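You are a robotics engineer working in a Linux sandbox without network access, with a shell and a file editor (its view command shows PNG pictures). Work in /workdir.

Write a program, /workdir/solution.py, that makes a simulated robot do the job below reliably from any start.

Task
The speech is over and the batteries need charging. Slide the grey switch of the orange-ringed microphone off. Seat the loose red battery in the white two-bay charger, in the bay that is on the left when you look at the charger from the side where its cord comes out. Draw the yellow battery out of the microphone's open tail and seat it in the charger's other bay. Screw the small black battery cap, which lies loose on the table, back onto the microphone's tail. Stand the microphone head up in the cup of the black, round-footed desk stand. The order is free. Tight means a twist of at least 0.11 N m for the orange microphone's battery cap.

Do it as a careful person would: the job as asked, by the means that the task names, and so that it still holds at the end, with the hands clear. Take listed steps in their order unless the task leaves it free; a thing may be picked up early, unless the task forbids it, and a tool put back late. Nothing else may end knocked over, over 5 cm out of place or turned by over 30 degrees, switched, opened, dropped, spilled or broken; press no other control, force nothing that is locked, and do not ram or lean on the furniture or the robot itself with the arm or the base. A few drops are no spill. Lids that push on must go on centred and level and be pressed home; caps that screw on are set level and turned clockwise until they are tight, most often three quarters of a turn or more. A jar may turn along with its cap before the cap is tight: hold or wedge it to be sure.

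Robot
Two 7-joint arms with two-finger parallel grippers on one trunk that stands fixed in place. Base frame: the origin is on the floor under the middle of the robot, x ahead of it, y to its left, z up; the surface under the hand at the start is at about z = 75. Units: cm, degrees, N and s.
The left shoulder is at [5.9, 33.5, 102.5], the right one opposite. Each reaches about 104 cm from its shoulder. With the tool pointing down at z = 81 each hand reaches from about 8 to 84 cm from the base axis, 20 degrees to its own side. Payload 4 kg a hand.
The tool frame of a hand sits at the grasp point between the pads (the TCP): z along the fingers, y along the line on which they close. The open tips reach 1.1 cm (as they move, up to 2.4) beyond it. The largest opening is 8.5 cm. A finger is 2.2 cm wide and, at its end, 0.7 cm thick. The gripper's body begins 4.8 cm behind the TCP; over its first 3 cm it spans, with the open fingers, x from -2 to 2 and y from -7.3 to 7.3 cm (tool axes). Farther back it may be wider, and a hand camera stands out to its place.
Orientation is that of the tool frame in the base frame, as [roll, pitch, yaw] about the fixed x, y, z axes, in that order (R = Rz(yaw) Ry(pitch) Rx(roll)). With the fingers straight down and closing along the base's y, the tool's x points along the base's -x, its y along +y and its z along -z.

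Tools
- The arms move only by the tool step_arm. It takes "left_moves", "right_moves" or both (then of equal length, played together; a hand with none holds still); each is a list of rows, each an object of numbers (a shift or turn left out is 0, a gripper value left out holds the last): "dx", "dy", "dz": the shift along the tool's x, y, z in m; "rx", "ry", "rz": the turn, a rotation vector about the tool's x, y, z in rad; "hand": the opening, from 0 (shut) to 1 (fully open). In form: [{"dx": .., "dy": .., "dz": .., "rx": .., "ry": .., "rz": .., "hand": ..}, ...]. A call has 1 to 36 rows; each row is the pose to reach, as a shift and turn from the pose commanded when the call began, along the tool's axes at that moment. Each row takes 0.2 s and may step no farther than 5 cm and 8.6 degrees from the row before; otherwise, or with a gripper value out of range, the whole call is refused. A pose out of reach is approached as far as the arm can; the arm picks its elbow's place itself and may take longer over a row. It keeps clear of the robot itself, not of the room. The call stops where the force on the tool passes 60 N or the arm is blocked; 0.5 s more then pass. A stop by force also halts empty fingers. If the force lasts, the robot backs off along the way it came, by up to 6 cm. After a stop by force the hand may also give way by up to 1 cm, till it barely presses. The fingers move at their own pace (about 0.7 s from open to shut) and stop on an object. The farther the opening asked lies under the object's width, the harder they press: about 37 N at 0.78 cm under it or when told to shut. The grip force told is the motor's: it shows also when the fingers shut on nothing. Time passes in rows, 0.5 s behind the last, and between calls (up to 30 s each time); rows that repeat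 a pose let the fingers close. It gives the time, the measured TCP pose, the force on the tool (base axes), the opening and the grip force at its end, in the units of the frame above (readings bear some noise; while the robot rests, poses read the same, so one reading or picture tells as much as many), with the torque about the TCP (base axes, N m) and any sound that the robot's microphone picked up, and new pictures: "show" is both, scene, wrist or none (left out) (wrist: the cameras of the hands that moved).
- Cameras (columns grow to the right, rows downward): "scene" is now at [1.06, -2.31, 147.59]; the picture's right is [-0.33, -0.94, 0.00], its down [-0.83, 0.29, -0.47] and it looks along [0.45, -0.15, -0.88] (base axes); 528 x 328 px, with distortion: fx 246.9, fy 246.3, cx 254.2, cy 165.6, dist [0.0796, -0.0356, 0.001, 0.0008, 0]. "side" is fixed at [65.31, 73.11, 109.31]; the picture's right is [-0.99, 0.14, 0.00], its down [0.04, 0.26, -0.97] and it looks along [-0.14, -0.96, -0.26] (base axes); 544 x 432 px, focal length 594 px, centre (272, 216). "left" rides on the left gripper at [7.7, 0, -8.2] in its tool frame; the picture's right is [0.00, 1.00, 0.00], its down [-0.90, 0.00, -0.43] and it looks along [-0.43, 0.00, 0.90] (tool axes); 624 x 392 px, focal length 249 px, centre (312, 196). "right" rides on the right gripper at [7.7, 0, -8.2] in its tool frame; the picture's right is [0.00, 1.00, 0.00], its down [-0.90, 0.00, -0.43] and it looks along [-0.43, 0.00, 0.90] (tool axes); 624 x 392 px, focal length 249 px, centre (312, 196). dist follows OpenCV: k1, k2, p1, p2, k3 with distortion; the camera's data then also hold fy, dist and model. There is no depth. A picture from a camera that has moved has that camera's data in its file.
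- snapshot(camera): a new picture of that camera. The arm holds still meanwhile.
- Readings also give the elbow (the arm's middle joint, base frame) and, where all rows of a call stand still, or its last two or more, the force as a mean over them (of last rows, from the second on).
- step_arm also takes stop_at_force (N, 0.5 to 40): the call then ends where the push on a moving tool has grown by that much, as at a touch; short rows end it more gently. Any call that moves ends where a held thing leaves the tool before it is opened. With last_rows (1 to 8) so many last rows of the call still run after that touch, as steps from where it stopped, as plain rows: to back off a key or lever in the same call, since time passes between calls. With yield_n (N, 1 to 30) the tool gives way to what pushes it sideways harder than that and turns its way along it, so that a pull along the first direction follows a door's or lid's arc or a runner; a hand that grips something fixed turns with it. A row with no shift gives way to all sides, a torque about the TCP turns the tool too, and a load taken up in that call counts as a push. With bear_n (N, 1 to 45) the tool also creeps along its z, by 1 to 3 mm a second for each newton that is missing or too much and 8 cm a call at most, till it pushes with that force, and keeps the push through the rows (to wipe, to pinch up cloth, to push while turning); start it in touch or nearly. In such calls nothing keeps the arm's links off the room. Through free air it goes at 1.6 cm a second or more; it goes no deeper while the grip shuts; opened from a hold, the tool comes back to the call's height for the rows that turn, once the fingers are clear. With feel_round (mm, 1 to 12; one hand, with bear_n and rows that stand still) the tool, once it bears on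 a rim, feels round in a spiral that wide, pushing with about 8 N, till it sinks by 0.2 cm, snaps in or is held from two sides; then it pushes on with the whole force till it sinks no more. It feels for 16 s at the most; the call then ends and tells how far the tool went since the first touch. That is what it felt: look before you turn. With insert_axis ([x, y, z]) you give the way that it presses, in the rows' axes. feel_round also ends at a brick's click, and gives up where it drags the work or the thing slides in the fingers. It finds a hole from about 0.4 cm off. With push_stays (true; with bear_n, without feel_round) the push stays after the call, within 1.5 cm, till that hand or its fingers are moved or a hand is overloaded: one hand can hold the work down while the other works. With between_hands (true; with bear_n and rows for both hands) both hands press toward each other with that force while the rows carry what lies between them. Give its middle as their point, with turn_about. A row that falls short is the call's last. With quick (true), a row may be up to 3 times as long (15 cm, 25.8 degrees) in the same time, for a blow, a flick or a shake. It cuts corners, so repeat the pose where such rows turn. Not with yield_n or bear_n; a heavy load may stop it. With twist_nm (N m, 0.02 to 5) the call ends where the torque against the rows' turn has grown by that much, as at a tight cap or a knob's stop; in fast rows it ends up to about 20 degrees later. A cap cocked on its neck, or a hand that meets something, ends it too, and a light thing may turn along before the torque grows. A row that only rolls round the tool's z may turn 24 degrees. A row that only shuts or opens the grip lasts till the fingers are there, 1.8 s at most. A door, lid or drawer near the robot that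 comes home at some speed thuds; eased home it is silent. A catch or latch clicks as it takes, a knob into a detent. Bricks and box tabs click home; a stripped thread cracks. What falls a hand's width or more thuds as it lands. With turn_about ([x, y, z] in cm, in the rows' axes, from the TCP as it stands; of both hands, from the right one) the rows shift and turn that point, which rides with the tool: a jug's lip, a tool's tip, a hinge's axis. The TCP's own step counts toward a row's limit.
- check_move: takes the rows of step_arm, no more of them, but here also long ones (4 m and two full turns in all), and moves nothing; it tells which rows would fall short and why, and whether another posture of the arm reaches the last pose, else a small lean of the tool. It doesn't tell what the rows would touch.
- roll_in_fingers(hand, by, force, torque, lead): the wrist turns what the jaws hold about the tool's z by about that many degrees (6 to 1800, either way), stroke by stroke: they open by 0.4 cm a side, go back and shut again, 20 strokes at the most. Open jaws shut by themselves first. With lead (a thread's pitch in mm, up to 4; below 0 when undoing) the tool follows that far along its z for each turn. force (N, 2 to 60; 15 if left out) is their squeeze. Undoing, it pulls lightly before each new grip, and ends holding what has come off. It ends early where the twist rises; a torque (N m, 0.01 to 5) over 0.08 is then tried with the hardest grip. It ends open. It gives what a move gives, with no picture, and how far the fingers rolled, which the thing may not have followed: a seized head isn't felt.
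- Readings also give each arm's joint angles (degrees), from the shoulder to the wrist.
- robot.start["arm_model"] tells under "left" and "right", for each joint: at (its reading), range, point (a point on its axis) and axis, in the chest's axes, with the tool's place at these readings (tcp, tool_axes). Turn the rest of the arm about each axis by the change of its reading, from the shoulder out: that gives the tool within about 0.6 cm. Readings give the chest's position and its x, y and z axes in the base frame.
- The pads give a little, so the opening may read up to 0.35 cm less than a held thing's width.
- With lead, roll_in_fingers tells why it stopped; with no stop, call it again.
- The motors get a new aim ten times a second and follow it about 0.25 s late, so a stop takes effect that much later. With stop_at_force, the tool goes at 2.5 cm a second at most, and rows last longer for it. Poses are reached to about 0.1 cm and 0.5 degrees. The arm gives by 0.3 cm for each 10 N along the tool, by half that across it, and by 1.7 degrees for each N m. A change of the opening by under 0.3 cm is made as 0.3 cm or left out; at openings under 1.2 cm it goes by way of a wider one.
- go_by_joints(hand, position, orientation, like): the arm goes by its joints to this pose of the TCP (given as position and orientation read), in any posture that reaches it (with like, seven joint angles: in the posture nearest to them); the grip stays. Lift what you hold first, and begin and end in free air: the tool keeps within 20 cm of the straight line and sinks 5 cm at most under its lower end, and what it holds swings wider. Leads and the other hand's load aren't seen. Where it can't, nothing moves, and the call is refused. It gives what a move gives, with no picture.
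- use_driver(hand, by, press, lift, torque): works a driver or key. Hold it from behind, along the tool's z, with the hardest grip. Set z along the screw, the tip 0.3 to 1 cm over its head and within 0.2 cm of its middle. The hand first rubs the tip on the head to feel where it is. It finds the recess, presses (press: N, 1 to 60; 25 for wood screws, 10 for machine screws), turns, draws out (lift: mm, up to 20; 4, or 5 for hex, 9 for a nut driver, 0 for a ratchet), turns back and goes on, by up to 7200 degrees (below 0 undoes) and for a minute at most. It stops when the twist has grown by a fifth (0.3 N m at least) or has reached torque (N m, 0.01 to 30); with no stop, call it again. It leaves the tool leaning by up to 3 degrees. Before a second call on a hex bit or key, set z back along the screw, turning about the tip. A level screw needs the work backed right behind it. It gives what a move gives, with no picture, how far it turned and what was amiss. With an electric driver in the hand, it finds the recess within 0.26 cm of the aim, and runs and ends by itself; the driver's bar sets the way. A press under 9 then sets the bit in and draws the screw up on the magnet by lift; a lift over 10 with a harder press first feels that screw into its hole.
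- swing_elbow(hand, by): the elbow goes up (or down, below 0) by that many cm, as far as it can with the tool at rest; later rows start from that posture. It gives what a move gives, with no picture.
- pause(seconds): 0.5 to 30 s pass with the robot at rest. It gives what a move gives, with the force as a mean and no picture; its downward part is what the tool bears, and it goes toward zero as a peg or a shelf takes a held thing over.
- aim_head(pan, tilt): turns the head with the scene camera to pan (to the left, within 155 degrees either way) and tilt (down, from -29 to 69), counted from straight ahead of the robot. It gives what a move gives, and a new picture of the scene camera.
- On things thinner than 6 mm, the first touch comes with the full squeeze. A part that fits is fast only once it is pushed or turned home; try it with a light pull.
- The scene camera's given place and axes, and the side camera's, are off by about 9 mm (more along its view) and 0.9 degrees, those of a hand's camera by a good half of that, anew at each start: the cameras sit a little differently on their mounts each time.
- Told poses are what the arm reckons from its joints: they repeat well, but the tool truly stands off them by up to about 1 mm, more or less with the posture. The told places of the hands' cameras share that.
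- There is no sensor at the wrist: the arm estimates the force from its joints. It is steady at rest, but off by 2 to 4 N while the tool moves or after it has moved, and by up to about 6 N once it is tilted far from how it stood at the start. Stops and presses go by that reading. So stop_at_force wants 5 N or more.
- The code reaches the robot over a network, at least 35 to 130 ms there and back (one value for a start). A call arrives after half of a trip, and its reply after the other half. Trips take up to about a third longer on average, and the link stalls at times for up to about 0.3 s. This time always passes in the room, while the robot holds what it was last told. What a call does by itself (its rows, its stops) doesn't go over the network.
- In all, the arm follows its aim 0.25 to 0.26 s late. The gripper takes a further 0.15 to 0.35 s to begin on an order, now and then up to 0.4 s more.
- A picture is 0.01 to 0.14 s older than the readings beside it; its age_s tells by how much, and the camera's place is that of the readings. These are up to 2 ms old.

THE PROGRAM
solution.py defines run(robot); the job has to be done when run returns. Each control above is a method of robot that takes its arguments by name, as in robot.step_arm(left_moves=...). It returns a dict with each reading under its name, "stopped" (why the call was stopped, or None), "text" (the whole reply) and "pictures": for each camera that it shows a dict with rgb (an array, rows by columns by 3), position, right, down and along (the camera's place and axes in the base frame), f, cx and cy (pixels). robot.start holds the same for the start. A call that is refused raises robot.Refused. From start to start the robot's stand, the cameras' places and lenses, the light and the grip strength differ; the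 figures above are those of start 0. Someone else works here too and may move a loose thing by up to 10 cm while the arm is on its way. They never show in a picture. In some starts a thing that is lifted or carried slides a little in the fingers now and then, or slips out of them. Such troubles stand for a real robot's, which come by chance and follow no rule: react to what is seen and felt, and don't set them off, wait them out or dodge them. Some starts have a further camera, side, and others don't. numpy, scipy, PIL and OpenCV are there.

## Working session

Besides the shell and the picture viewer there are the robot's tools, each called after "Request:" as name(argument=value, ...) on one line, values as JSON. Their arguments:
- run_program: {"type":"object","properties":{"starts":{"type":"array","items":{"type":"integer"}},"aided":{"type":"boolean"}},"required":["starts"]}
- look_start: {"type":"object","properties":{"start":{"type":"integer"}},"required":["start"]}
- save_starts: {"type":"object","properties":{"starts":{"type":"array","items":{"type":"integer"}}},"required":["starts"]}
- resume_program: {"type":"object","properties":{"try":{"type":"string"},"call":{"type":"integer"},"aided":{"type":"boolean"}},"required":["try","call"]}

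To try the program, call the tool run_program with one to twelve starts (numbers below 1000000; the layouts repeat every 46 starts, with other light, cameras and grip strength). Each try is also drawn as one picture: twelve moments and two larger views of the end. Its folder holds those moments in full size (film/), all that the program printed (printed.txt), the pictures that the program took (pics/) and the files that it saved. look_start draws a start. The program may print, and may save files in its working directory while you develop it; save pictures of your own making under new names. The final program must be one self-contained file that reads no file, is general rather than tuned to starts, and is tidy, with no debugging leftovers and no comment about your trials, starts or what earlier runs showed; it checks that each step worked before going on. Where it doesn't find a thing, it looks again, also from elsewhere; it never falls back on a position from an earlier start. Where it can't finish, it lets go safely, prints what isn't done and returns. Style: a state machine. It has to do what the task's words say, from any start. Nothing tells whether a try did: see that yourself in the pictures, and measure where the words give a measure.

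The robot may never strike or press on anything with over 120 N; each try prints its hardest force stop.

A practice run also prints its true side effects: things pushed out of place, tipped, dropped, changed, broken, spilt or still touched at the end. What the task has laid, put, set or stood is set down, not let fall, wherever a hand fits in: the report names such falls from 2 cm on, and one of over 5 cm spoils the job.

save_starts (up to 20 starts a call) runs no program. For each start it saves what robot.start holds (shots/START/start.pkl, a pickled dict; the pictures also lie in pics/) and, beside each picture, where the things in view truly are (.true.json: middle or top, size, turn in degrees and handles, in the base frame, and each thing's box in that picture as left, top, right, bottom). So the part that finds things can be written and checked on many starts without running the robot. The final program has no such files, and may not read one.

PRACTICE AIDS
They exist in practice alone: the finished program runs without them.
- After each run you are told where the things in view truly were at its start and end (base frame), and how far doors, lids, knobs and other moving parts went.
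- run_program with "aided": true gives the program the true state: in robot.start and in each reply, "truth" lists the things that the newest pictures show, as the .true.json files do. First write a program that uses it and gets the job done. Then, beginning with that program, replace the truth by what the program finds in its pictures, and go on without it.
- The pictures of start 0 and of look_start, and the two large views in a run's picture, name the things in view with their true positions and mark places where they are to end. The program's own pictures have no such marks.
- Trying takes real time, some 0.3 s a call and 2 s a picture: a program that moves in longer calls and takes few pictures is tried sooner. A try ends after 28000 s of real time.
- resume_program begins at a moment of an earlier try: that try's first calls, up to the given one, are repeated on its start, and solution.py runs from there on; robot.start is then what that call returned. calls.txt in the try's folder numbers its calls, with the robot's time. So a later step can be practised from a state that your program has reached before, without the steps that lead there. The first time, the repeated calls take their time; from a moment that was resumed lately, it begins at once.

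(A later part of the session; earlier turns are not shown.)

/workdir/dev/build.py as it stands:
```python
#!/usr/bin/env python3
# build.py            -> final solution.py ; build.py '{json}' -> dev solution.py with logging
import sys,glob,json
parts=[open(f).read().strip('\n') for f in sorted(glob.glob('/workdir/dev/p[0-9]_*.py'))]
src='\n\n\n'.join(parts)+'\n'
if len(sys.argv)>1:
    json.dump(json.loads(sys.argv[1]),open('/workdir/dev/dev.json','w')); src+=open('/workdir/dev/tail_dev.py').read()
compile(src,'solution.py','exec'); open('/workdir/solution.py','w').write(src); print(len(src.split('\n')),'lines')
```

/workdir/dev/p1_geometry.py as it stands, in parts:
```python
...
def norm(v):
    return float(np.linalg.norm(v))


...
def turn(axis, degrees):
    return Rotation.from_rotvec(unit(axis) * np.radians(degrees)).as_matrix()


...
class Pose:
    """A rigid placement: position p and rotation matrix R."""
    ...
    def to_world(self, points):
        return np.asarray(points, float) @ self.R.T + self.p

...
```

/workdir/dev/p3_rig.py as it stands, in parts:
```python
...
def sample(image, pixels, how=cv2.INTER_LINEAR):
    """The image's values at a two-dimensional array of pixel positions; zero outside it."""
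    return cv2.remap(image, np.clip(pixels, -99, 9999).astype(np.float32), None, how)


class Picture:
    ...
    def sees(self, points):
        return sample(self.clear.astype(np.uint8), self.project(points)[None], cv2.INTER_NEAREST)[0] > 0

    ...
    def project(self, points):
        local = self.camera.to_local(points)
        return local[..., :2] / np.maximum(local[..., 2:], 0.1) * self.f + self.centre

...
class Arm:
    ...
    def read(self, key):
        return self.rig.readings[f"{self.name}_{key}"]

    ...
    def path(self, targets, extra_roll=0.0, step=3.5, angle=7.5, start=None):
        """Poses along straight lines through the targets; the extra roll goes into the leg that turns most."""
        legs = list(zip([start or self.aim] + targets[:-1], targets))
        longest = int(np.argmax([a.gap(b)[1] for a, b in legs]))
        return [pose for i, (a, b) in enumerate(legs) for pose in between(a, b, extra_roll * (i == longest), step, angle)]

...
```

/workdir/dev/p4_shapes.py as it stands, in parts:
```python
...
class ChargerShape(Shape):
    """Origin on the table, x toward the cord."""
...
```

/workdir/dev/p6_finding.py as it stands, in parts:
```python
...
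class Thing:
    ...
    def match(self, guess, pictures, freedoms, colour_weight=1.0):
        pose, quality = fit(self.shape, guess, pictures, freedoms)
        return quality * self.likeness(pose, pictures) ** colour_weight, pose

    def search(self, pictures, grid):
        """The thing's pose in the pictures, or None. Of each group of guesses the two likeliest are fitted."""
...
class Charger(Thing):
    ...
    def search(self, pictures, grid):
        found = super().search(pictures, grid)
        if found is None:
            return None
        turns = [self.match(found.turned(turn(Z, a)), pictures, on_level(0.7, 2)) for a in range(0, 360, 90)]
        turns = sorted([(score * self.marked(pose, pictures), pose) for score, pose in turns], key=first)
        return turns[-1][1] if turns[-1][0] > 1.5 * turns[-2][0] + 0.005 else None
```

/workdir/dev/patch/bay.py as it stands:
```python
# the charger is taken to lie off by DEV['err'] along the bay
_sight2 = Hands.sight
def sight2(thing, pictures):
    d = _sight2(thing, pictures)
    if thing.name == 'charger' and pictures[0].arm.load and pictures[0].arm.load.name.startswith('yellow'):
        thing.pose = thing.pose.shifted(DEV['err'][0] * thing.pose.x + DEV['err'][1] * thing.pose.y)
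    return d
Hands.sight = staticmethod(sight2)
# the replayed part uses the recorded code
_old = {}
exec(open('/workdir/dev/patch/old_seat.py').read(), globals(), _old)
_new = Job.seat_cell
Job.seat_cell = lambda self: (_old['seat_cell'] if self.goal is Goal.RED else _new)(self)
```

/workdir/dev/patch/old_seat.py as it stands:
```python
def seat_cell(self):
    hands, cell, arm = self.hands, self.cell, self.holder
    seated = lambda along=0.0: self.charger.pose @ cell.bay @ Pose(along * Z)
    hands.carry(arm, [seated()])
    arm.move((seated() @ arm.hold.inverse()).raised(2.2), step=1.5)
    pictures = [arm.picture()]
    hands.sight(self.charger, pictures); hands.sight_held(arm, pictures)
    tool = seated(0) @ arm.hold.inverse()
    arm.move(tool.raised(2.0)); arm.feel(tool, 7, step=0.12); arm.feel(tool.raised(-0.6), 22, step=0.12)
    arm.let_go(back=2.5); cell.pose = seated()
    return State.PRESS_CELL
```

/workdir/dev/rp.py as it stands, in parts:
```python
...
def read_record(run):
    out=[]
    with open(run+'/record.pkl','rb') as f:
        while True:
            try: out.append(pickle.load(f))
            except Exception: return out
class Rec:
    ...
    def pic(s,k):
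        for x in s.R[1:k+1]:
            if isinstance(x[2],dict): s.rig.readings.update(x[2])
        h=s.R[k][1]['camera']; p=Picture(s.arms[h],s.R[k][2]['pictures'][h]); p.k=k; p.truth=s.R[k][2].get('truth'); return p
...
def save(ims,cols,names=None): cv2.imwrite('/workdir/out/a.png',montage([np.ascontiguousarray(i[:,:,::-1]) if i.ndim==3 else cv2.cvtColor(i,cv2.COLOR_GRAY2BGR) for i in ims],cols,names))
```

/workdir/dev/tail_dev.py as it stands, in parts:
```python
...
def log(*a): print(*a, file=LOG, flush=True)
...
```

View /workdir/out/a.png

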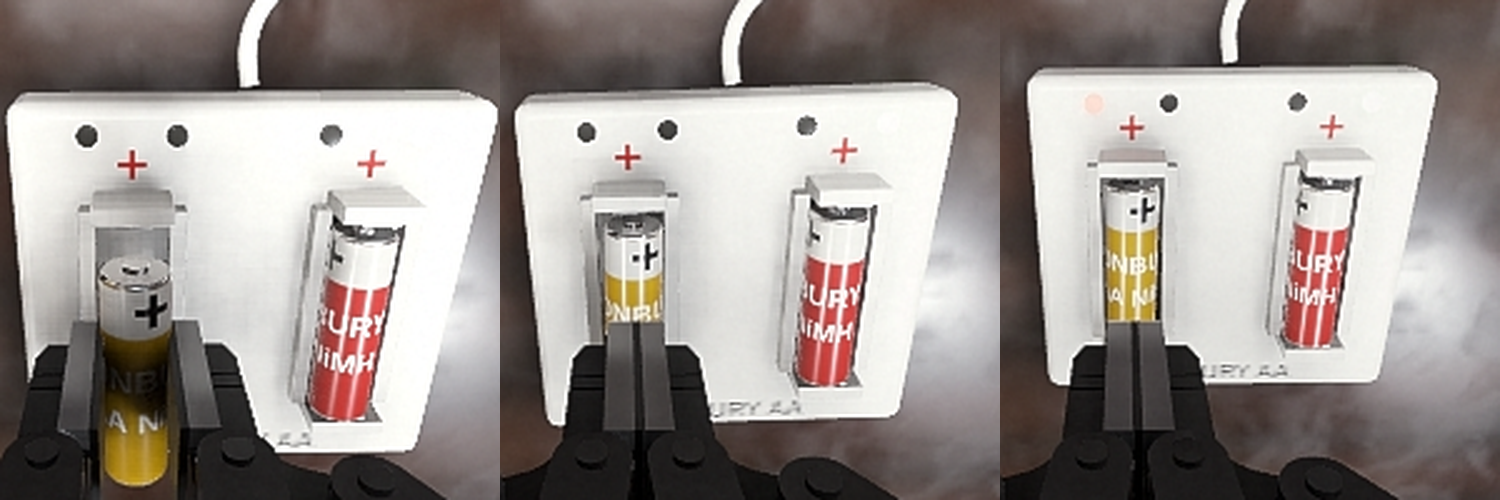

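```bash
cd /workdir/dev; cat show.py; cat rp.py | head -40; for s in 5 6 7 8 9 10; do grep -n '^===' ../runs/026_start$s/log.txt | grep -A1 press_cell | tail -1; done
```

```text
#!/usr/bin/env python3
# show.py RUN cols scale k[:crop] ... : pictures of a dev run with the fitted outlines
import sys,pickle,glob,cv2,numpy as np
sys.path.insert(0,'/workdir/dev'); from m import montage
run=sorted(glob.glob('/workdir/runs/'+sys.argv[1]+'*'))[0]; cols,sc=int(sys.argv[2]),float(sys.argv[3]); R=[]
with open(run+'/record.pkl','rb') as f:
    while True:
        try: R.append(pickle.load(f))
        except Exception: break
try: F=pickle.load(open(run+'/fits.pkl','rb'))
except Exception: F=[]
ims=[];names=[]
for a in sys.argv[4:]:
    k=int(a.split(':')[0]); _,arg,r=R[k]; im=cv2.resize(r['pictures'][arg['camera']]['rgb'][:,:,::-1],None,fx=sc,fy=sc,interpolation=cv2.INTER_CUBIC if sc>1 else cv2.INTER_AREA)
    im=(255*(im/255.)**.7).astype(np.uint8)
    for kk,n,px in F:
        if kk==k:
            for x,y in (px+.5)*sc-.5:
                if abs(x)<5000 and abs(y)<5000: cv2.circle(im,(int(round(x)),int(round(y))),0,(0,255,0),-1)
    if ':' in a: x0,y0,x1,y1=[int(int(v)*sc) for v in a.split(':')[1].split(',')]; im=im[y0:y1,x0:x1]
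    ims.append(im); names.append(f"{k} {arg['camera']}")
cv2.imwrite('/workdir/out/a.png',montage(ims,cols,names))
# offline access to a dev run: pic(k), and replay(run) with the current code
import glob,os,sys,pickle,time
for f in sorted(glob.glob('/workdir/dev/p[0-9]_*.py')): exec(compile(open(f).read(),f,'exec'))
np.set_printoptions(precision=2,suppress=True,linewidth=170)
sys.path.insert(0,'/workdir/dev'); from m import montage
def rundir(r): return sorted(glob.glob('/workdir/runs/'+r+'*'))[0]
def read_record(run):
    out=[]
    with open(run+'/record.pkl','rb') as f:
        while True:
            try: out.append(pickle.load(f))
            except Exception: return out
class Rec:
    def __init__(s,r):
        s.dir=rundir(r); s.R=read_record(s.dir); s.start=s.R[0]; s.rig=Rig(s); s.arms={'left':s.rig.left,'right':s.rig.right}
        s.ks=[k for k,x in enumerate(s.R) if k and x[0]=='snapshot']
        f=s.dir+'/mounts.pkl'
        if not os.path.exists(f):
            calibrate([s.pic(k) for k in s.ks[:8]]); pickle.dump({h:(a.mount.p,a.mount.R,a.offset) for h,a in s.arms.items()},open(f,'wb'))
        for h,(p,R,o) in pickle.load(open(f,'rb')).items(): s.arms[h].mount=Pose(p,R); s.arms[h].offset=o
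    def pic(s,k):
        for x in s.R[1:k+1]:
            if isinstance(x[2],dict): s.rig.readings.update(x[2])
        h=s.R[k][1]['camera']; p=Picture(s.arms[h],s.R[k][2]['pictures'][h]); p.k=k; p.truth=s.R[k][2].get('truth'); return p
def draw(p,items,scale=2,crop=None,gamma=.7):
    im=(255*(cv2.resize(p.rgb,None,fx=scale,fy=scale,interpolation=cv2.INTER_CUBIC)/255.)**gamma).astype(np.uint8); allp=[]
    for sh,pose in items:
        pts,_=trace(sh,pose,p); px=(p.project(pts)+.5)*scale-.5; allp.append(px)
        for (x,y),v in zip(px,p.sees(pts)):
            if abs(x)<5000 and abs(y)<5000: cv2.circle(im,(int(round(x)),int(round(y))),1 if scale>2 else 0,(0,255,0) if v else (255,0,255),-1)
    if crop:
        c=np.vstack(allp); c=((c.min(0)+c.max(0))/2).astype(int); im=cv2.getRectSubPix(im,crop,(float(np.clip(c[0],0,im.shape[1]-1)),float(np.clip(c[1],0,im.shape[0]-1))))
    return im
def save(ims,cols,names=None): cv2.imwrite('/workdir/out/a.png',montage([np.ascontiguousarray(i[:,:,::-1]) if i.ndim==3 else cv2.cvtColor(i,cv2.COLOR_GRAY2BGR) for i in ims],cols,names))
357:=== choose (call 321, cpu 45)
250:=== choose (call 210, cpu 29)
285:=== choose (call 254, cpu 34)
179:=== choose (call 144, cpu 19)
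183:=== choose (call 152, cpu 19)
161:=== choose (call 136, cpu 19)
```

```bash
cd /workdir/dev; cat > /tmp/l.py <<'E'
exec(open('/workdir/dev/rp.py').read())
ims=[]
for s,k in ((5,321),(6,210),(7,254),(8,144),(9,152),(10,136)):
    R=read_record('/workdir/runs/026_start%d'%s)
    _,a,r=R[k]; im=r['pictures'][a['camera']]['rgb']
    ims.append(cv2.resize(im[90:260,170:460],None,fx=1.6,fy=1.6,interpolation=cv2.INTER_CUBIC))
save(ims,3)
E
python3 /tmp/l.py
```

```text
(no output)
```

View /workdir/out/a.png

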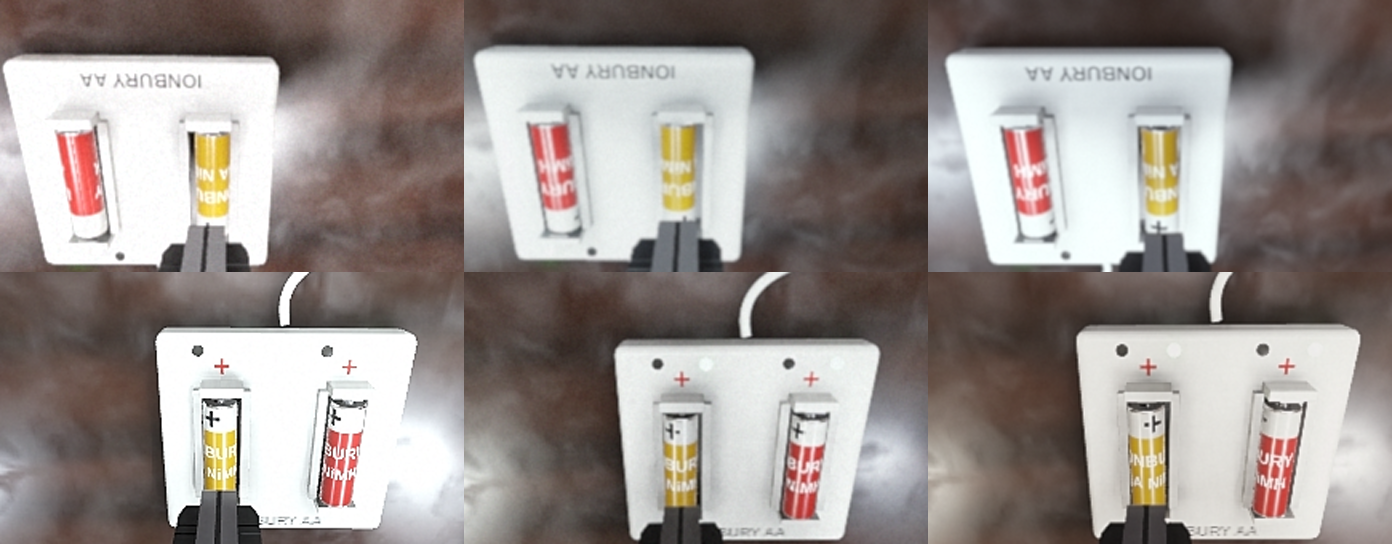

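```bash
cd /workdir/dev; cat > /tmp/l.py <<'E'
exec(open('/workdir/dev/rp.py').read())
import re
ims=[];names=[]
for d in sorted(glob.glob('/workdir/runs/02[2-9]_*')):
    if not os.path.exists(d+'/log.txt'): continue
    L=open(d+'/log.txt').read().split('\n')
    st=[l for l in L if l.startswith('===')]
    ks=[int(re.search(r'call (\d+)',st[i+1]).group(1)) for i in range(len(st)-1) if 'press_cell' in st[i] and 'choose' in st[i+1]]
    if len(ks)<2: continue
    R=read_record(d)
    _,a,r=R[ks[-1]]; im=r['pictures'][a['camera']]['rgb']
    ims.append(cv2.resize(im[90:260,170:460],None,fx=1.2,fy=1.2,interpolation=cv2.INTER_CUBIC)); names.append(d[-10:])
    print(d[-10:],[ (t['centre'],t.get('yaw'),t.get('tilt')) for t in r['truth'] if 'rechargeable' in t['name']])
save(ims,4,names)
print(r['truth'][:8])
E
python3 /tmp/l.py
```

```text
022_start0 [([42.9, 11.7, 77.5], 90.0, 90), ([42.9, 6.3, 77.5], 90.0, 90)]
023_start1 [([48.2, 6.5, 77.5], 90.0, 90), ([48.2, 1.4, 77.5], -90.0, 90)]
023_start2 [([53.1, 11.6, 77.5], 90.0, 90), ([53.1, 6.2, 77.5], 90.0, 90)]
023_start3 [([48.1, 16.6, 77.5], 90.0, 90), ([48.1, 11.1, 77.5], 90.0, 90)]
023_start4 [([48.1, 11.6, 77.5], 91.0, 90), ([48.1, 6.2, 77.5], -89.0, 90)]
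26_start10 [([43.1, 11.6, 77.5], 90.0, 90), ([43.1, 6.2, 77.5], -89.0, 90)]
026_start5 [([43.1, 11.7, 77.5], -90.0, 90), ([43.0, 6.1, 77.5], -91.0, 90)]
026_start6 [([48.2, 6.4, 77.5], 90.0, 90), ([48.2, 1.4, 77.5], 90.0, 90)]
026_start7 [([54.1, 11.2, 77.5], 90.0, 90), ([54.0, 5.9, 77.5], -89.0, 90)]
026_start8 [([48.0, 16.8, 77.5], 90.0, 90), ([48.0, 11.3, 77.5], 90.0, 90)]
026_start9 [([48.1, 11.6, 77.5], 90.0, 90), ([48.0, 6.2, 77.5], 89.0, 90)]
028_start4 [([48.1, 11.6, 77.5], 90.0, 90), ([48.1, 6.2, 77.5], -90.0, 90)]
029_start4 [([48.4, 11.5, 77.5], 92.0, 90), ([48.5, 6.2, 77.5], -90.0, 90)]
[{'name': 'orange microphone switch', 'centre': [63.4, -15.9, 79.0], 'handles': [[63.4, -15.9, 79.1]], 'moves': 'slides', 'axis': [-0.03, -1.0, 0.05], 'now': -0.0, 'shut_open': [0.0, 1.0]}, {'name': 'rechargeable cell', 'centre': [48.4, 11.5, 77.5], 'size': [1.4, 1.4, 5.0], 'yaw': 92.0, 'tilt': 90, 'foot_top_z': [76.7, 78.3]}, {'name': 'right charger bay', 'top': [48.4, 11.7, 76.8], 'size': [1.7, 5.2], 'yaw': 91.0}, {'name': 'rechargeable cell', 'centre': [48.5, 6.2, 77.5], 'size': [1.4, 1.4, 5.0], 'yaw': -90.0, 'tilt': 90, 'foot_top_z': [76.6, 78.5]}, {'name': 'left charger bay', 'top': [48.5, 6.3, 76.8], 'size': [1.7, 5.2], 'yaw': 91.0}, {'name': 'orange-ringed microphone', 'centre': [64.2, -16.3, 77.1], 'size': [5.0, 5.0, 20.5], 'yaw': -9.0, 'tilt': 93, 'foot_top_z': [73.2, 80.9]}, {'name': 'cup of the desk stand', 'top': [82.0, 15.0, 77.0], 'size': [3.9, 3.9], 'yaw': 180.0}, {'name': 'cell charger', 'centre': [48.4, 9.0, 76.5], 'size': [11.0, 10.0, 3.1], 'yaw': 91.0, 'tilt': 0, 'foot_top_z': [75.0, 78.1]}]
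```

View /workdir/out/a.png

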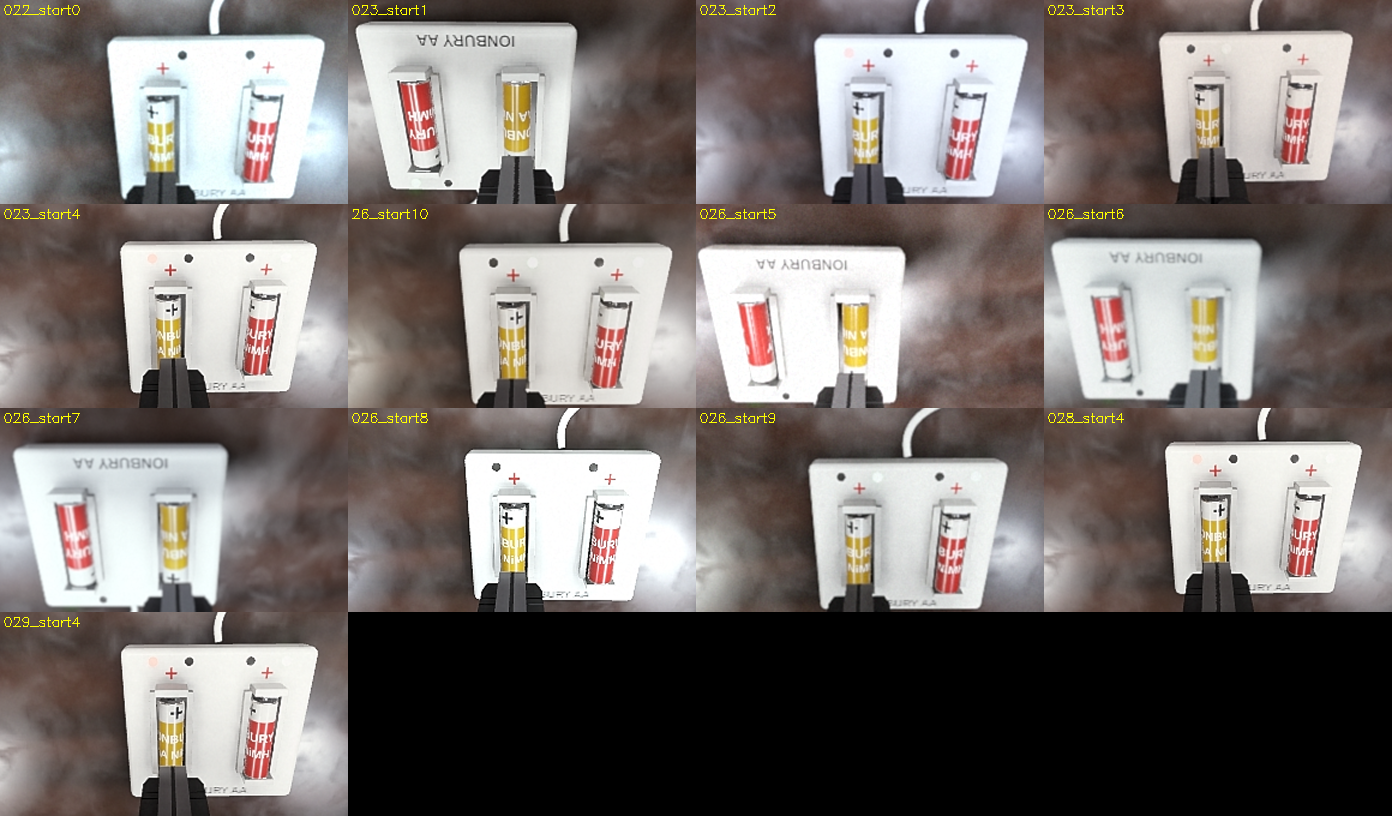

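```bash
cd /workdir/dev; cat > /tmp/l.py <<'E'
exec(open('/workdir/dev/rp.py').read())
import re
ims=[];names=[]
for run in ('022_start0','023_start2','023_start4','026_start9','023_start1','026_start6'):
    r=Rec(run); n=0; last=-99
    out=[]
    for k in r.ks:
        p=r.pic(k)
        ch=[t for t in p.truth or [] if t['name']=='cell charger']
        if not ch: continue
        c=Pose([*ch[0]['centre'][:2],75],turn(Z,ch[0]['yaw']+90))
        pts=c.to_world(ChargerShape.MARKS[:4])
        if not p.sees(pts).any(): continue
        px=p.project(pts); cols=sample(p.rgb.astype(np.float32),px[None])[0]
        d=norm(p.camera.p-c.p)
        if d>34: continue
        def nm(c,s):
            if not s: return '?'
            if c.max()<170: return '.'
            return 'R' if c[0]-c[1]>12 else ('G' if c[1]-c[0]>4 else 'w')
        out.append(f"{k}@{r.R[k][2].get('clock',0):.0f}:"+''.join(nm(c,s) for c,s in zip(cols,p.sees(pts))))
    print(run,' '.join(out))
E
python3 /tmp/l.py
```

```text
022_start0 3@0:GGGG 7@0:.GG? 13@0:GGG. 56@0:G.G. 64@0:.... 69@0:.... 78@0:.... 84@0:.w.. 118@0:..G. 126@0:G... 131@0:G... 140@0:w... 146@0:w..w 178@0:?.G.
023_start2 3@0:.... 7@0:..GG 13@0:wwG. 56@0:G.G. 64@0:.... 69@0:.... 74@0:.... 83@0:.R.. 89@0:.R.. 123@0:..G. 131@0:G... 140@0:G... 146@0:G..R 178@0:G.GG 186@0:.... 188@0:w.wG 189@0:.... 191@0:wwwG 192@0:.... 200@0:.... 207@0:.... 214@0:.... 235@0:wGwG 239@0:G.wG 245@0:www.
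023_start4 3@0:.www 7@0:.www 13@0:ww?? 56@0:w.w. 64@0:.... 73@0:.... 79@0:.R.. 95@0:???. 113@0:..w. 121@0:w... 126@0:w... 131@0:w... 140@0:w... 146@0:w..R 186@0:..G? 189@0:..G? 192@0:..G? 215@0:wwww 219@0:wwww 225@0:ww?? 264@0:..G? 267@0:..G? 270@0:..G? 278@0:..G? 285@0:..G? 292@0:..G?
026_start9 3@0:.... 7@0:..ww 13@0:ww.. 56@0:w.w. 61@0:.... 69@0:.... 78@0:.... 84@0:.R.. 118@0:..w. 126@0:G... 135@0:G..R 152@0:G.G. 184@0:..G. 192@0:..w? 195@0:..w? 198@0:..G? 206@0:..w? 213@0:..G? 220@0:..G?
023_start1 3@0:ww.. 7@0:.www 13@0:w..? 20@0:w... 56@0:w.w. 64@0:.... 69@0:.... 78@0:.... 84@0:.R.. 137@0:w.?? 143@0:G.?? 174@0:..w. 182@0:..?? 185@0:..?? 188@0:..w? 196@0:..G? 203@0:..w? 210@0:..G? 232@0:GwG. 236@0:wwww 242@0:G.G? 251@0:w.w.
026_start6 3@0:wwww 7@0:wwww 13@0:wGG? 20@0:ww.w 56@0:w.w. 64@0:.... 73@0:.w.. 79@0:.w.. 128@0:w??? 158@0:wwww 162@0:wwww 168@0:wGw? 177@0:ww.G 195@0:w??? 204@0:w.?? 210@0:w.?? 241@0:wwww 249@0:.... 251@0:wwww 252@0:.... 254@0:wwww 255@0:.... 264@0:.... 271@0:.... 278@0:.... 349@0:wwww 353@0:wwww 359@0:wGw? 368@0:wGwG
```

```bash
cd /workdir/dev; ./build.py '{"setbacks":0,"truth":["cell"],"resume":["023_start4",120],"stop":"stage_cap","patch":["bay.py"],"err":[0,0.15]}'
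```

```text
1938 lines
```

Request:
resume_program(try="023_start4", call=120, aided=true)

```text
start 4: the program ran to its end; ended at 295 s after 22 calls; force stops 0; side effects: none; picture: runs/030_start4/film.png
truly, at the start (base frame, cm): orange microphone switch middle [65.0, -16.9, 79.3], slid to 1.0 (shut 0.0, open 1.0); rechargeable cell middle [60.4, 7.5, 75.7], turned -170.0 degrees; right charger bay top [48.0, 11.7, 76.8], turned 90.0 degrees; rechargeable cell middle [65.0, -7.0, 76.6], turned -90.0 degrees; left charger bay top [48.0, 6.3, 76.8], turned 90.0 degrees; orange-ringed microphone middle [65.0, -16.3, 77.1], turned -90.0 degrees; cup of the desk stand top [82.0, 15.0, 77.0], turned 180.0 degrees; timer plug middle [30.0, -15.0, 79.2], turned 180.0 degrees; reset key middle [46.0, -36.2, 80.8], slid to -0.0 (shut 0.0, open 0.2); timer cord middle [34.0, -24.9, 76.5]; charger plug middle [30.0, -5.0, 79.2], turned 180.0 degrees; start and stop key middle [46.0, -40.8, 80.8], slid to -0.0 (shut 0.0, open 0.2); cell charger middle [48.0, 9.0, 76.5], turned 90.0 degrees; timer power switch middle [50.9, -36.6, 77.5], slid to 0.0 (shut 0.0, open 1.2); charger cord middle [33.2, 11.3, 76.5]; pen pot middle [32.0, 32.0, 79.9], turned 180.0 degrees
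truly, at the end (base frame, cm): orange microphone switch middle [63.4, -15.9, 79.0], slid to -0.0 (shut 0.0, open 1.0); rechargeable cell middle [48.4, 11.5, 77.5], turned 91.0 degrees; right charger bay top [48.3, 11.7, 76.8], turned 91.0 degrees; rechargeable cell middle [48.5, 6.1, 77.5], turned -89.0 degrees; left charger bay top [48.4, 6.3, 76.8], turned 91.0 degrees; orange-ringed microphone middle [64.2, -16.3, 77.1], turned -9.0 degrees; cup of the desk stand top [82.0, 15.0, 77.0], turned 180.0 degrees; ballot box lid middle [35.1, 50.0, 89.5], turned to -0.0 degrees (shut 0.0, open 105.0); reset key middle [46.0, -36.2, 80.8], slid to -0.0 (shut 0.0, open 0.2); start and stop key middle [46.0, -40.8, 80.8], slid to -0.0 (shut 0.0, open 0.2); ballot box middle [35.0, 50.0, 82.0], turned 90.0 degrees; pen pot middle [32.0, 32.0, 79.9], turned 180.0 degrees; speech timer middle [43.0, -46.0, 79.3], turned 90.0 degrees; speech length dial middle [46.0, -54.8, 81.4], turned to 0.0 degrees (shut 0.0, open 180.0); timer power switch middle [50.9, -36.6, 77.5], slid to 0.0 (shut 0.0, open 1.2); timer cord middle [34.0, -24.9, 76.5]
truly, parts that move: orange microphone switch slides from 0 (shut) to 10 (open) mm: 10 at the start, -0 to 10 on the way, -0 at the end; reset key slides from 0 (shut) to 2 (open) mm: -0 at the start, -0 to -0 on the way, -0 at the end; start and stop key slides from 0 (shut) to 2 (open) mm: -0 at the start, -0 to -0 on the way, -0 at the end; timer power switch slides from 0 (shut) to 12 (open) mm: 0 at the start, 0 to 0 on the way, 0 at the end; speech length dial turns from 0 (shut) to 180 (open) degrees: 0 at the start, 0 to 0 on the way, 0 at the end; ballot box lid turns from 0 (shut) to 105 (open) degrees: -0 at the start, -0 to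 -0 on the way, -0 at the end
Not done: screwing the battery cap on.
Not done: standing the microphone in the desk stand.
```

```bash
cd /workdir/dev; ./lg 030 '#120' 150 40
```

```text
#120 t=237 step L [47.94, 6.26, 81.4] [180, 0, -180] F=[0.5, 1.7, -1.3] w=1.41 
   TRUTH rgeable cell [48.0, 6.3, 79.6] -90.0 90
   confirm(True,[0.09 0.31]) charger pics [121] score 0.35 p=[48.01  8.91 75.  ] z=[0. 0. 1.] x=[-1.  0.  0.]
   confirm(True,[0.06 2.88]) yellow battery pics [121] score 0.30 p=[48.01  6.27 79.57] z=[-1.    0.   -0.05] x=[-0.05 -0.    1.  ]
   hold left p=[-0.03 -0.02  1.89] z=[ 1.   -0.    0.05] 
#122 t=255 step L [47.94, 6.05, 81.35] [-180, -13, 180] F=[0.5, 2.0, -1.4] w=1.41 
#123 t=259 step stop=6 L [47.98, 6.04, 80.0] [-180, -13, 180] F=[0.2, 1.7, 0.2] w=1.41 TOUCH
#124 t=259 step L [47.98, 6.06, 80.22] [-180, -13, 180] F=[0.7, 1.1, -1.1] w=1.41 
#125 t=264 step stop=9 L [48.44, 6.13, 79.92] [-180, -4, 180] F=[-0.1, 1.5, -0.9] w=1.41 
#126 t=266 step stop=9 L [48.4, 5.98, 79.85] [-180, -3, 180] F=[1.3, -0.7, 0.7] w=1.41 
#127 t=268 step stop=22 L [48.38, 6.04, 79.76] [180, -2, 180] F=[-3.5, 3.5, 18.6] w=1.41 
#128 t=270 step L [48.41, 6.05, 79.75] [180, -2, 180] F=[-0.3, 0.9, -1.2] w=2.55 
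#129 t=271 step L [48.57, 6.09, 81.26] [-180, -2, 180] F=[-1.4, 1.1, -1.5] w=2.55 
=== press_cell (call 129, cpu 17)
#131 t=272 step L [48.0, 6.06, 83.02] [-180, 0, 180] F=[-0.3, 1.6, -0.1] w=0.0 
   way left no 0/2 cost -0.24 cpu 0.1
#132 t=273 step L [48.01, 6.06, 83.02] [-180, 0, 180] F=[-0.4, 1.6, -0.1] w=0.0 
   TRUTH rgeable cell [48.4, 11.5, 77.5] 91.0 90
   TRUTH rgeable cell [48.5, 6.1, 78.0] -94.0 88
   TRUTH cell charger [48.4, 9.0, 76.5] 91.0 0
   confirm(True,[0.39 0.9 ]) charger pics [133] score 0.37 p=[48.39  8.85 75.  ] z=[0. 0. 1.] x=[-1.   -0.01  0.  ]
#134 t=274 step L [48.47, 6.09, 81.87] [-180, 0, -180] F=[0.5, 1.5, -1.4] w=0.0 
#135 t=279 step stop=24 L [48.53, 6.02, 80.58] [-180, 0, -179] F=[-6.1, 3.2, 26.8] w=0.0 
#136 t=280 step L [48.46, 6.2, 81.83] [-180, 0, -179] F=[-1.4, 0.5, -2.6] w=0.0 
#137 t=283 step stop=6 L [48.44, 6.2, 80.62] [-180, 0, -179] F=[-0.7, 1.2, 0.1] w=0.0 TOUCH
#138 t=284 step L [48.41, 6.21, 84.55] [-180, 0, -179] F=[-0.8, 0.7, -1.8] w=0.0 
   TRUTH rgeable cell [48.5, 6.1, 77.5] -89.0 90
=== choose (call 139, cpu 17)
=== stage_cap (call 139, cpu 17)
#140 t=286 step L [48.43, 6.19, 88.54] [-180, 0, -179] F=[-0.6, 2.0, -1.9] w=0.0 
#141 t=287 step L [48.39, 6.18, 96.99] [-180, 0, -179] F=[-1.2, -0.1, 0.3] w=0.0 
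```

```bash
cd /workdir/dev; cat > scores.py <<'E'
#!/usr/bin/env python3
# scores.py RUN... : range of confirm/search scores by state and thing
import sys,glob,re,collections
S=collections.defaultdict(list)
for r in sys.argv[1:]:
  for d in sorted(glob.glob('/workdir/runs/'+r+'*')):
    st=''
    for l in open(d+'/log.txt'):
        if l.startswith('==='): st=l.split()[1]
        m=re.match(r'\s+(search|confirm)(\(.*?\))? (.*) pics (.*) score ([\d.]+)',l)
        if m: S[st,m[1],m[3].replace('red ','').replace('yellow ',''),m[4].count(',')+1].append(float(m[5]))
for k,v in sorted(S.items()): v.sort(); print(*k,len(v),v[:4],'med',v[len(v)//2])
E
chmod +x scores.py; ./scores.py 022 023 026
```

```text
draw_cell confirm microphone 1 22 [0.39, 0.41, 0.42, 0.42] med 0.45
draw_cell confirm microphone 2 11 [0.27, 0.3, 0.31, 0.34] med 0.36
erect_microphone confirm microphone 1 12 [0.29, 0.29, 0.3, 0.3] med 0.32
look confirm battery 1 5 [0.34, 0.34, 0.36, 0.36] med 0.36
look search battery 1 12 [0.36, 0.37, 0.4, 0.41] med 0.42
look search battery cap 1 18 [0.47, 0.48, 0.49, 0.5] med 0.53
look search charger 1 22 [0.2, 0.2, 0.2, 0.21] med 0.26
look search desk stand 1 22 [0.45, 0.45, 0.45, 0.47] med 0.48
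look search microphone 1 22 [0.26, 0.27, 0.27, 0.27] med 0.3
press_cell confirm charger 1 27 [0.37, 0.38, 0.38, 0.39] med 0.41
seat_cell confirm battery 1 37 [0.22, 0.23, 0.24, 0.24] med 0.3
seat_cell confirm charger 1 37 [0.31, 0.32, 0.33, 0.33] med 0.39
set_cap confirm battery cap 1 12 [0.48, 0.49, 0.5, 0.51] med 0.53
set_cap confirm battery cap 2 36 [0.29, 0.31, 0.31, 0.33] med 0.37
set_cap confirm microphone 2 36 [0.12, 0.14, 0.14, 0.15] med 0.2
stage_cap confirm battery cap 1 11 [0.49, 0.49, 0.53, 0.53] med 0.55
stand_microphone confirm desk stand 1 36 [0.41, 0.43, 0.44, 0.44] med 0.47
stand_microphone confirm microphone 2 31 [0.17, 0.18, 0.18, 0.18] med 0.22
switch_off confirm microphone 1 22 [0.35, 0.37, 0.38, 0.44] med 0.47
switch_off confirm microphone 2 22 [0.35, 0.36, 0.36, 0.36] med 0.41
take_cell confirm battery 1 28 [0.38, 0.39, 0.39, 0.41] med 0.46
take_microphone confirm microphone 1 4 [0.34, 0.37, 0.37, 0.38] med 0.37
tighten_cap confirm battery cap 2 32 [0.31, 0.32, 0.32, 0.33] med 0.37
tighten_cap confirm microphone 2 32 [0.15, 0.17, 0.18, 0.19] med 0.22
```

```bash
cd /workdir/dev; for d in ../runs/02[236]_*; do echo -n "$(basename $d) "; awk '/^===/{s=$2} s=="set_cap" && /confirm.*microphone/{match($0,/pics \[[0-9, ]*\] score [0-9.]*/); printf "%s; ", substr($0,RSTART+5,RLENGTH-5)}' $d/log.txt; echo; done
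```

```text
022_start0 [185, 186] score 0.22; [188, 189] score 0.22; [191, 192] score 0.19; 
023_start1 [181, 182] score 0.23; [184, 185] score 0.20; [187, 188] score 0.20; 
023_start2 [185, 186] score 0.21; [188, 189] score 0.18; [191, 192] score 0.17; 
023_start3 [175, 176] score 0.20; [178, 179] score 0.20; [181, 182] score 0.19; 
023_start4 [185, 186] score 0.18; [188, 189] score 0.24; [191, 192] score 0.24; [263, 264] score 0.19; [266, 267] score 0.24; [269, 270] score 0.23; 
026_start10 [175, 176] score 0.25; [178, 179] score 0.25; [181, 182] score 0.26; 
026_start5 [360, 361] score 0.16; [363, 364] score 0.15; [366, 367] score 0.15; 
026_start6 [248, 249] score 0.20; [251, 252] score 0.21; [254, 255] score 0.16; 
026_start7 [293, 294] score 0.14; [296, 297] score 0.14; [299, 300] score 0.12; 
026_start8 [183, 184] score 0.20; [186, 187] score 0.24; [189, 190] score 0.24; 
026_start9 [191, 192] score 0.21; [194, 195] score 0.17; [197, 198] score 0.18; 
```

```bash
cd /workdir/dev; ./show.py 026_start7 2 1.1 293 294 299 300; grep -A12 '=== set_cap' ../runs/026_start7/log.txt | grep -v '^#' | cut -c1-170 | head -0; sed -n '/=== set_cap/,/=== tighten/p' ../runs/026_start7/log.txt | grep 'TRUTH\|confirm' | cut -c1-170
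```

```text
   TRUTH d microphone [50.8, -7.1, 85.0] 71.0 13
   confirm(True,[0.08 0.  ]) battery cap pics [286] score 0.52 p=[64.    9.15 76.8 ] z=[ 0.  0. -1.] x=[ 1. -0.  0.]
   TRUTH  battery cap [50.3, -2.2, 103.0] -176.0 15
   confirm(True,[0.45 2.02]) microphone pics [293, 294] score 0.14 p=[50.49 -4.9  95.01] z=[ 0.03 -0.22 -0.97] x=[ 0.1  -0.97  0.22]
   confirm(True,[0.09 0.78]) battery cap pics [293, 294] score 0.42 p=[ 50.13  -2.26 102.88] z=[ 0.02 -0.25 -0.97] x=[1.   0.   0.02]
   TRUTH  battery cap [50.4, -4.1, 98.0] -175.0 13
   TRUTH  battery cap [50.4, -4.2, 98.0] -175.0 13
   confirm(True,[0.07 0.51]) microphone pics [296, 297] score 0.14 p=[50.49 -4.83 94.98] z=[ 0.03 -0.23 -0.97] x=[ 0.1  -0.97  0.23]
   confirm(True,[0.23 0.43]) battery cap pics [296, 297] score 0.39 p=[50.42 -4.25 97.96] z=[ 0.03 -0.22 -0.98] x=[1.   0.   0.03]
   TRUTH  battery cap [50.5, -4.2, 97.5] -175.0 13
   confirm(True,[0.02 0.41]) microphone pics [299, 300] score 0.12 p=[50.5  -4.86 94.98] z=[ 0.03 -0.22 -0.97] x=[ 0.1  -0.97  0.22]
   confirm(True,[0.09 0.26]) battery cap pics [299, 300] score 0.36 p=[50.46 -4.24 97.47] z=[ 0.03 -0.23 -0.97] x=[1.   0.   0.03]
```

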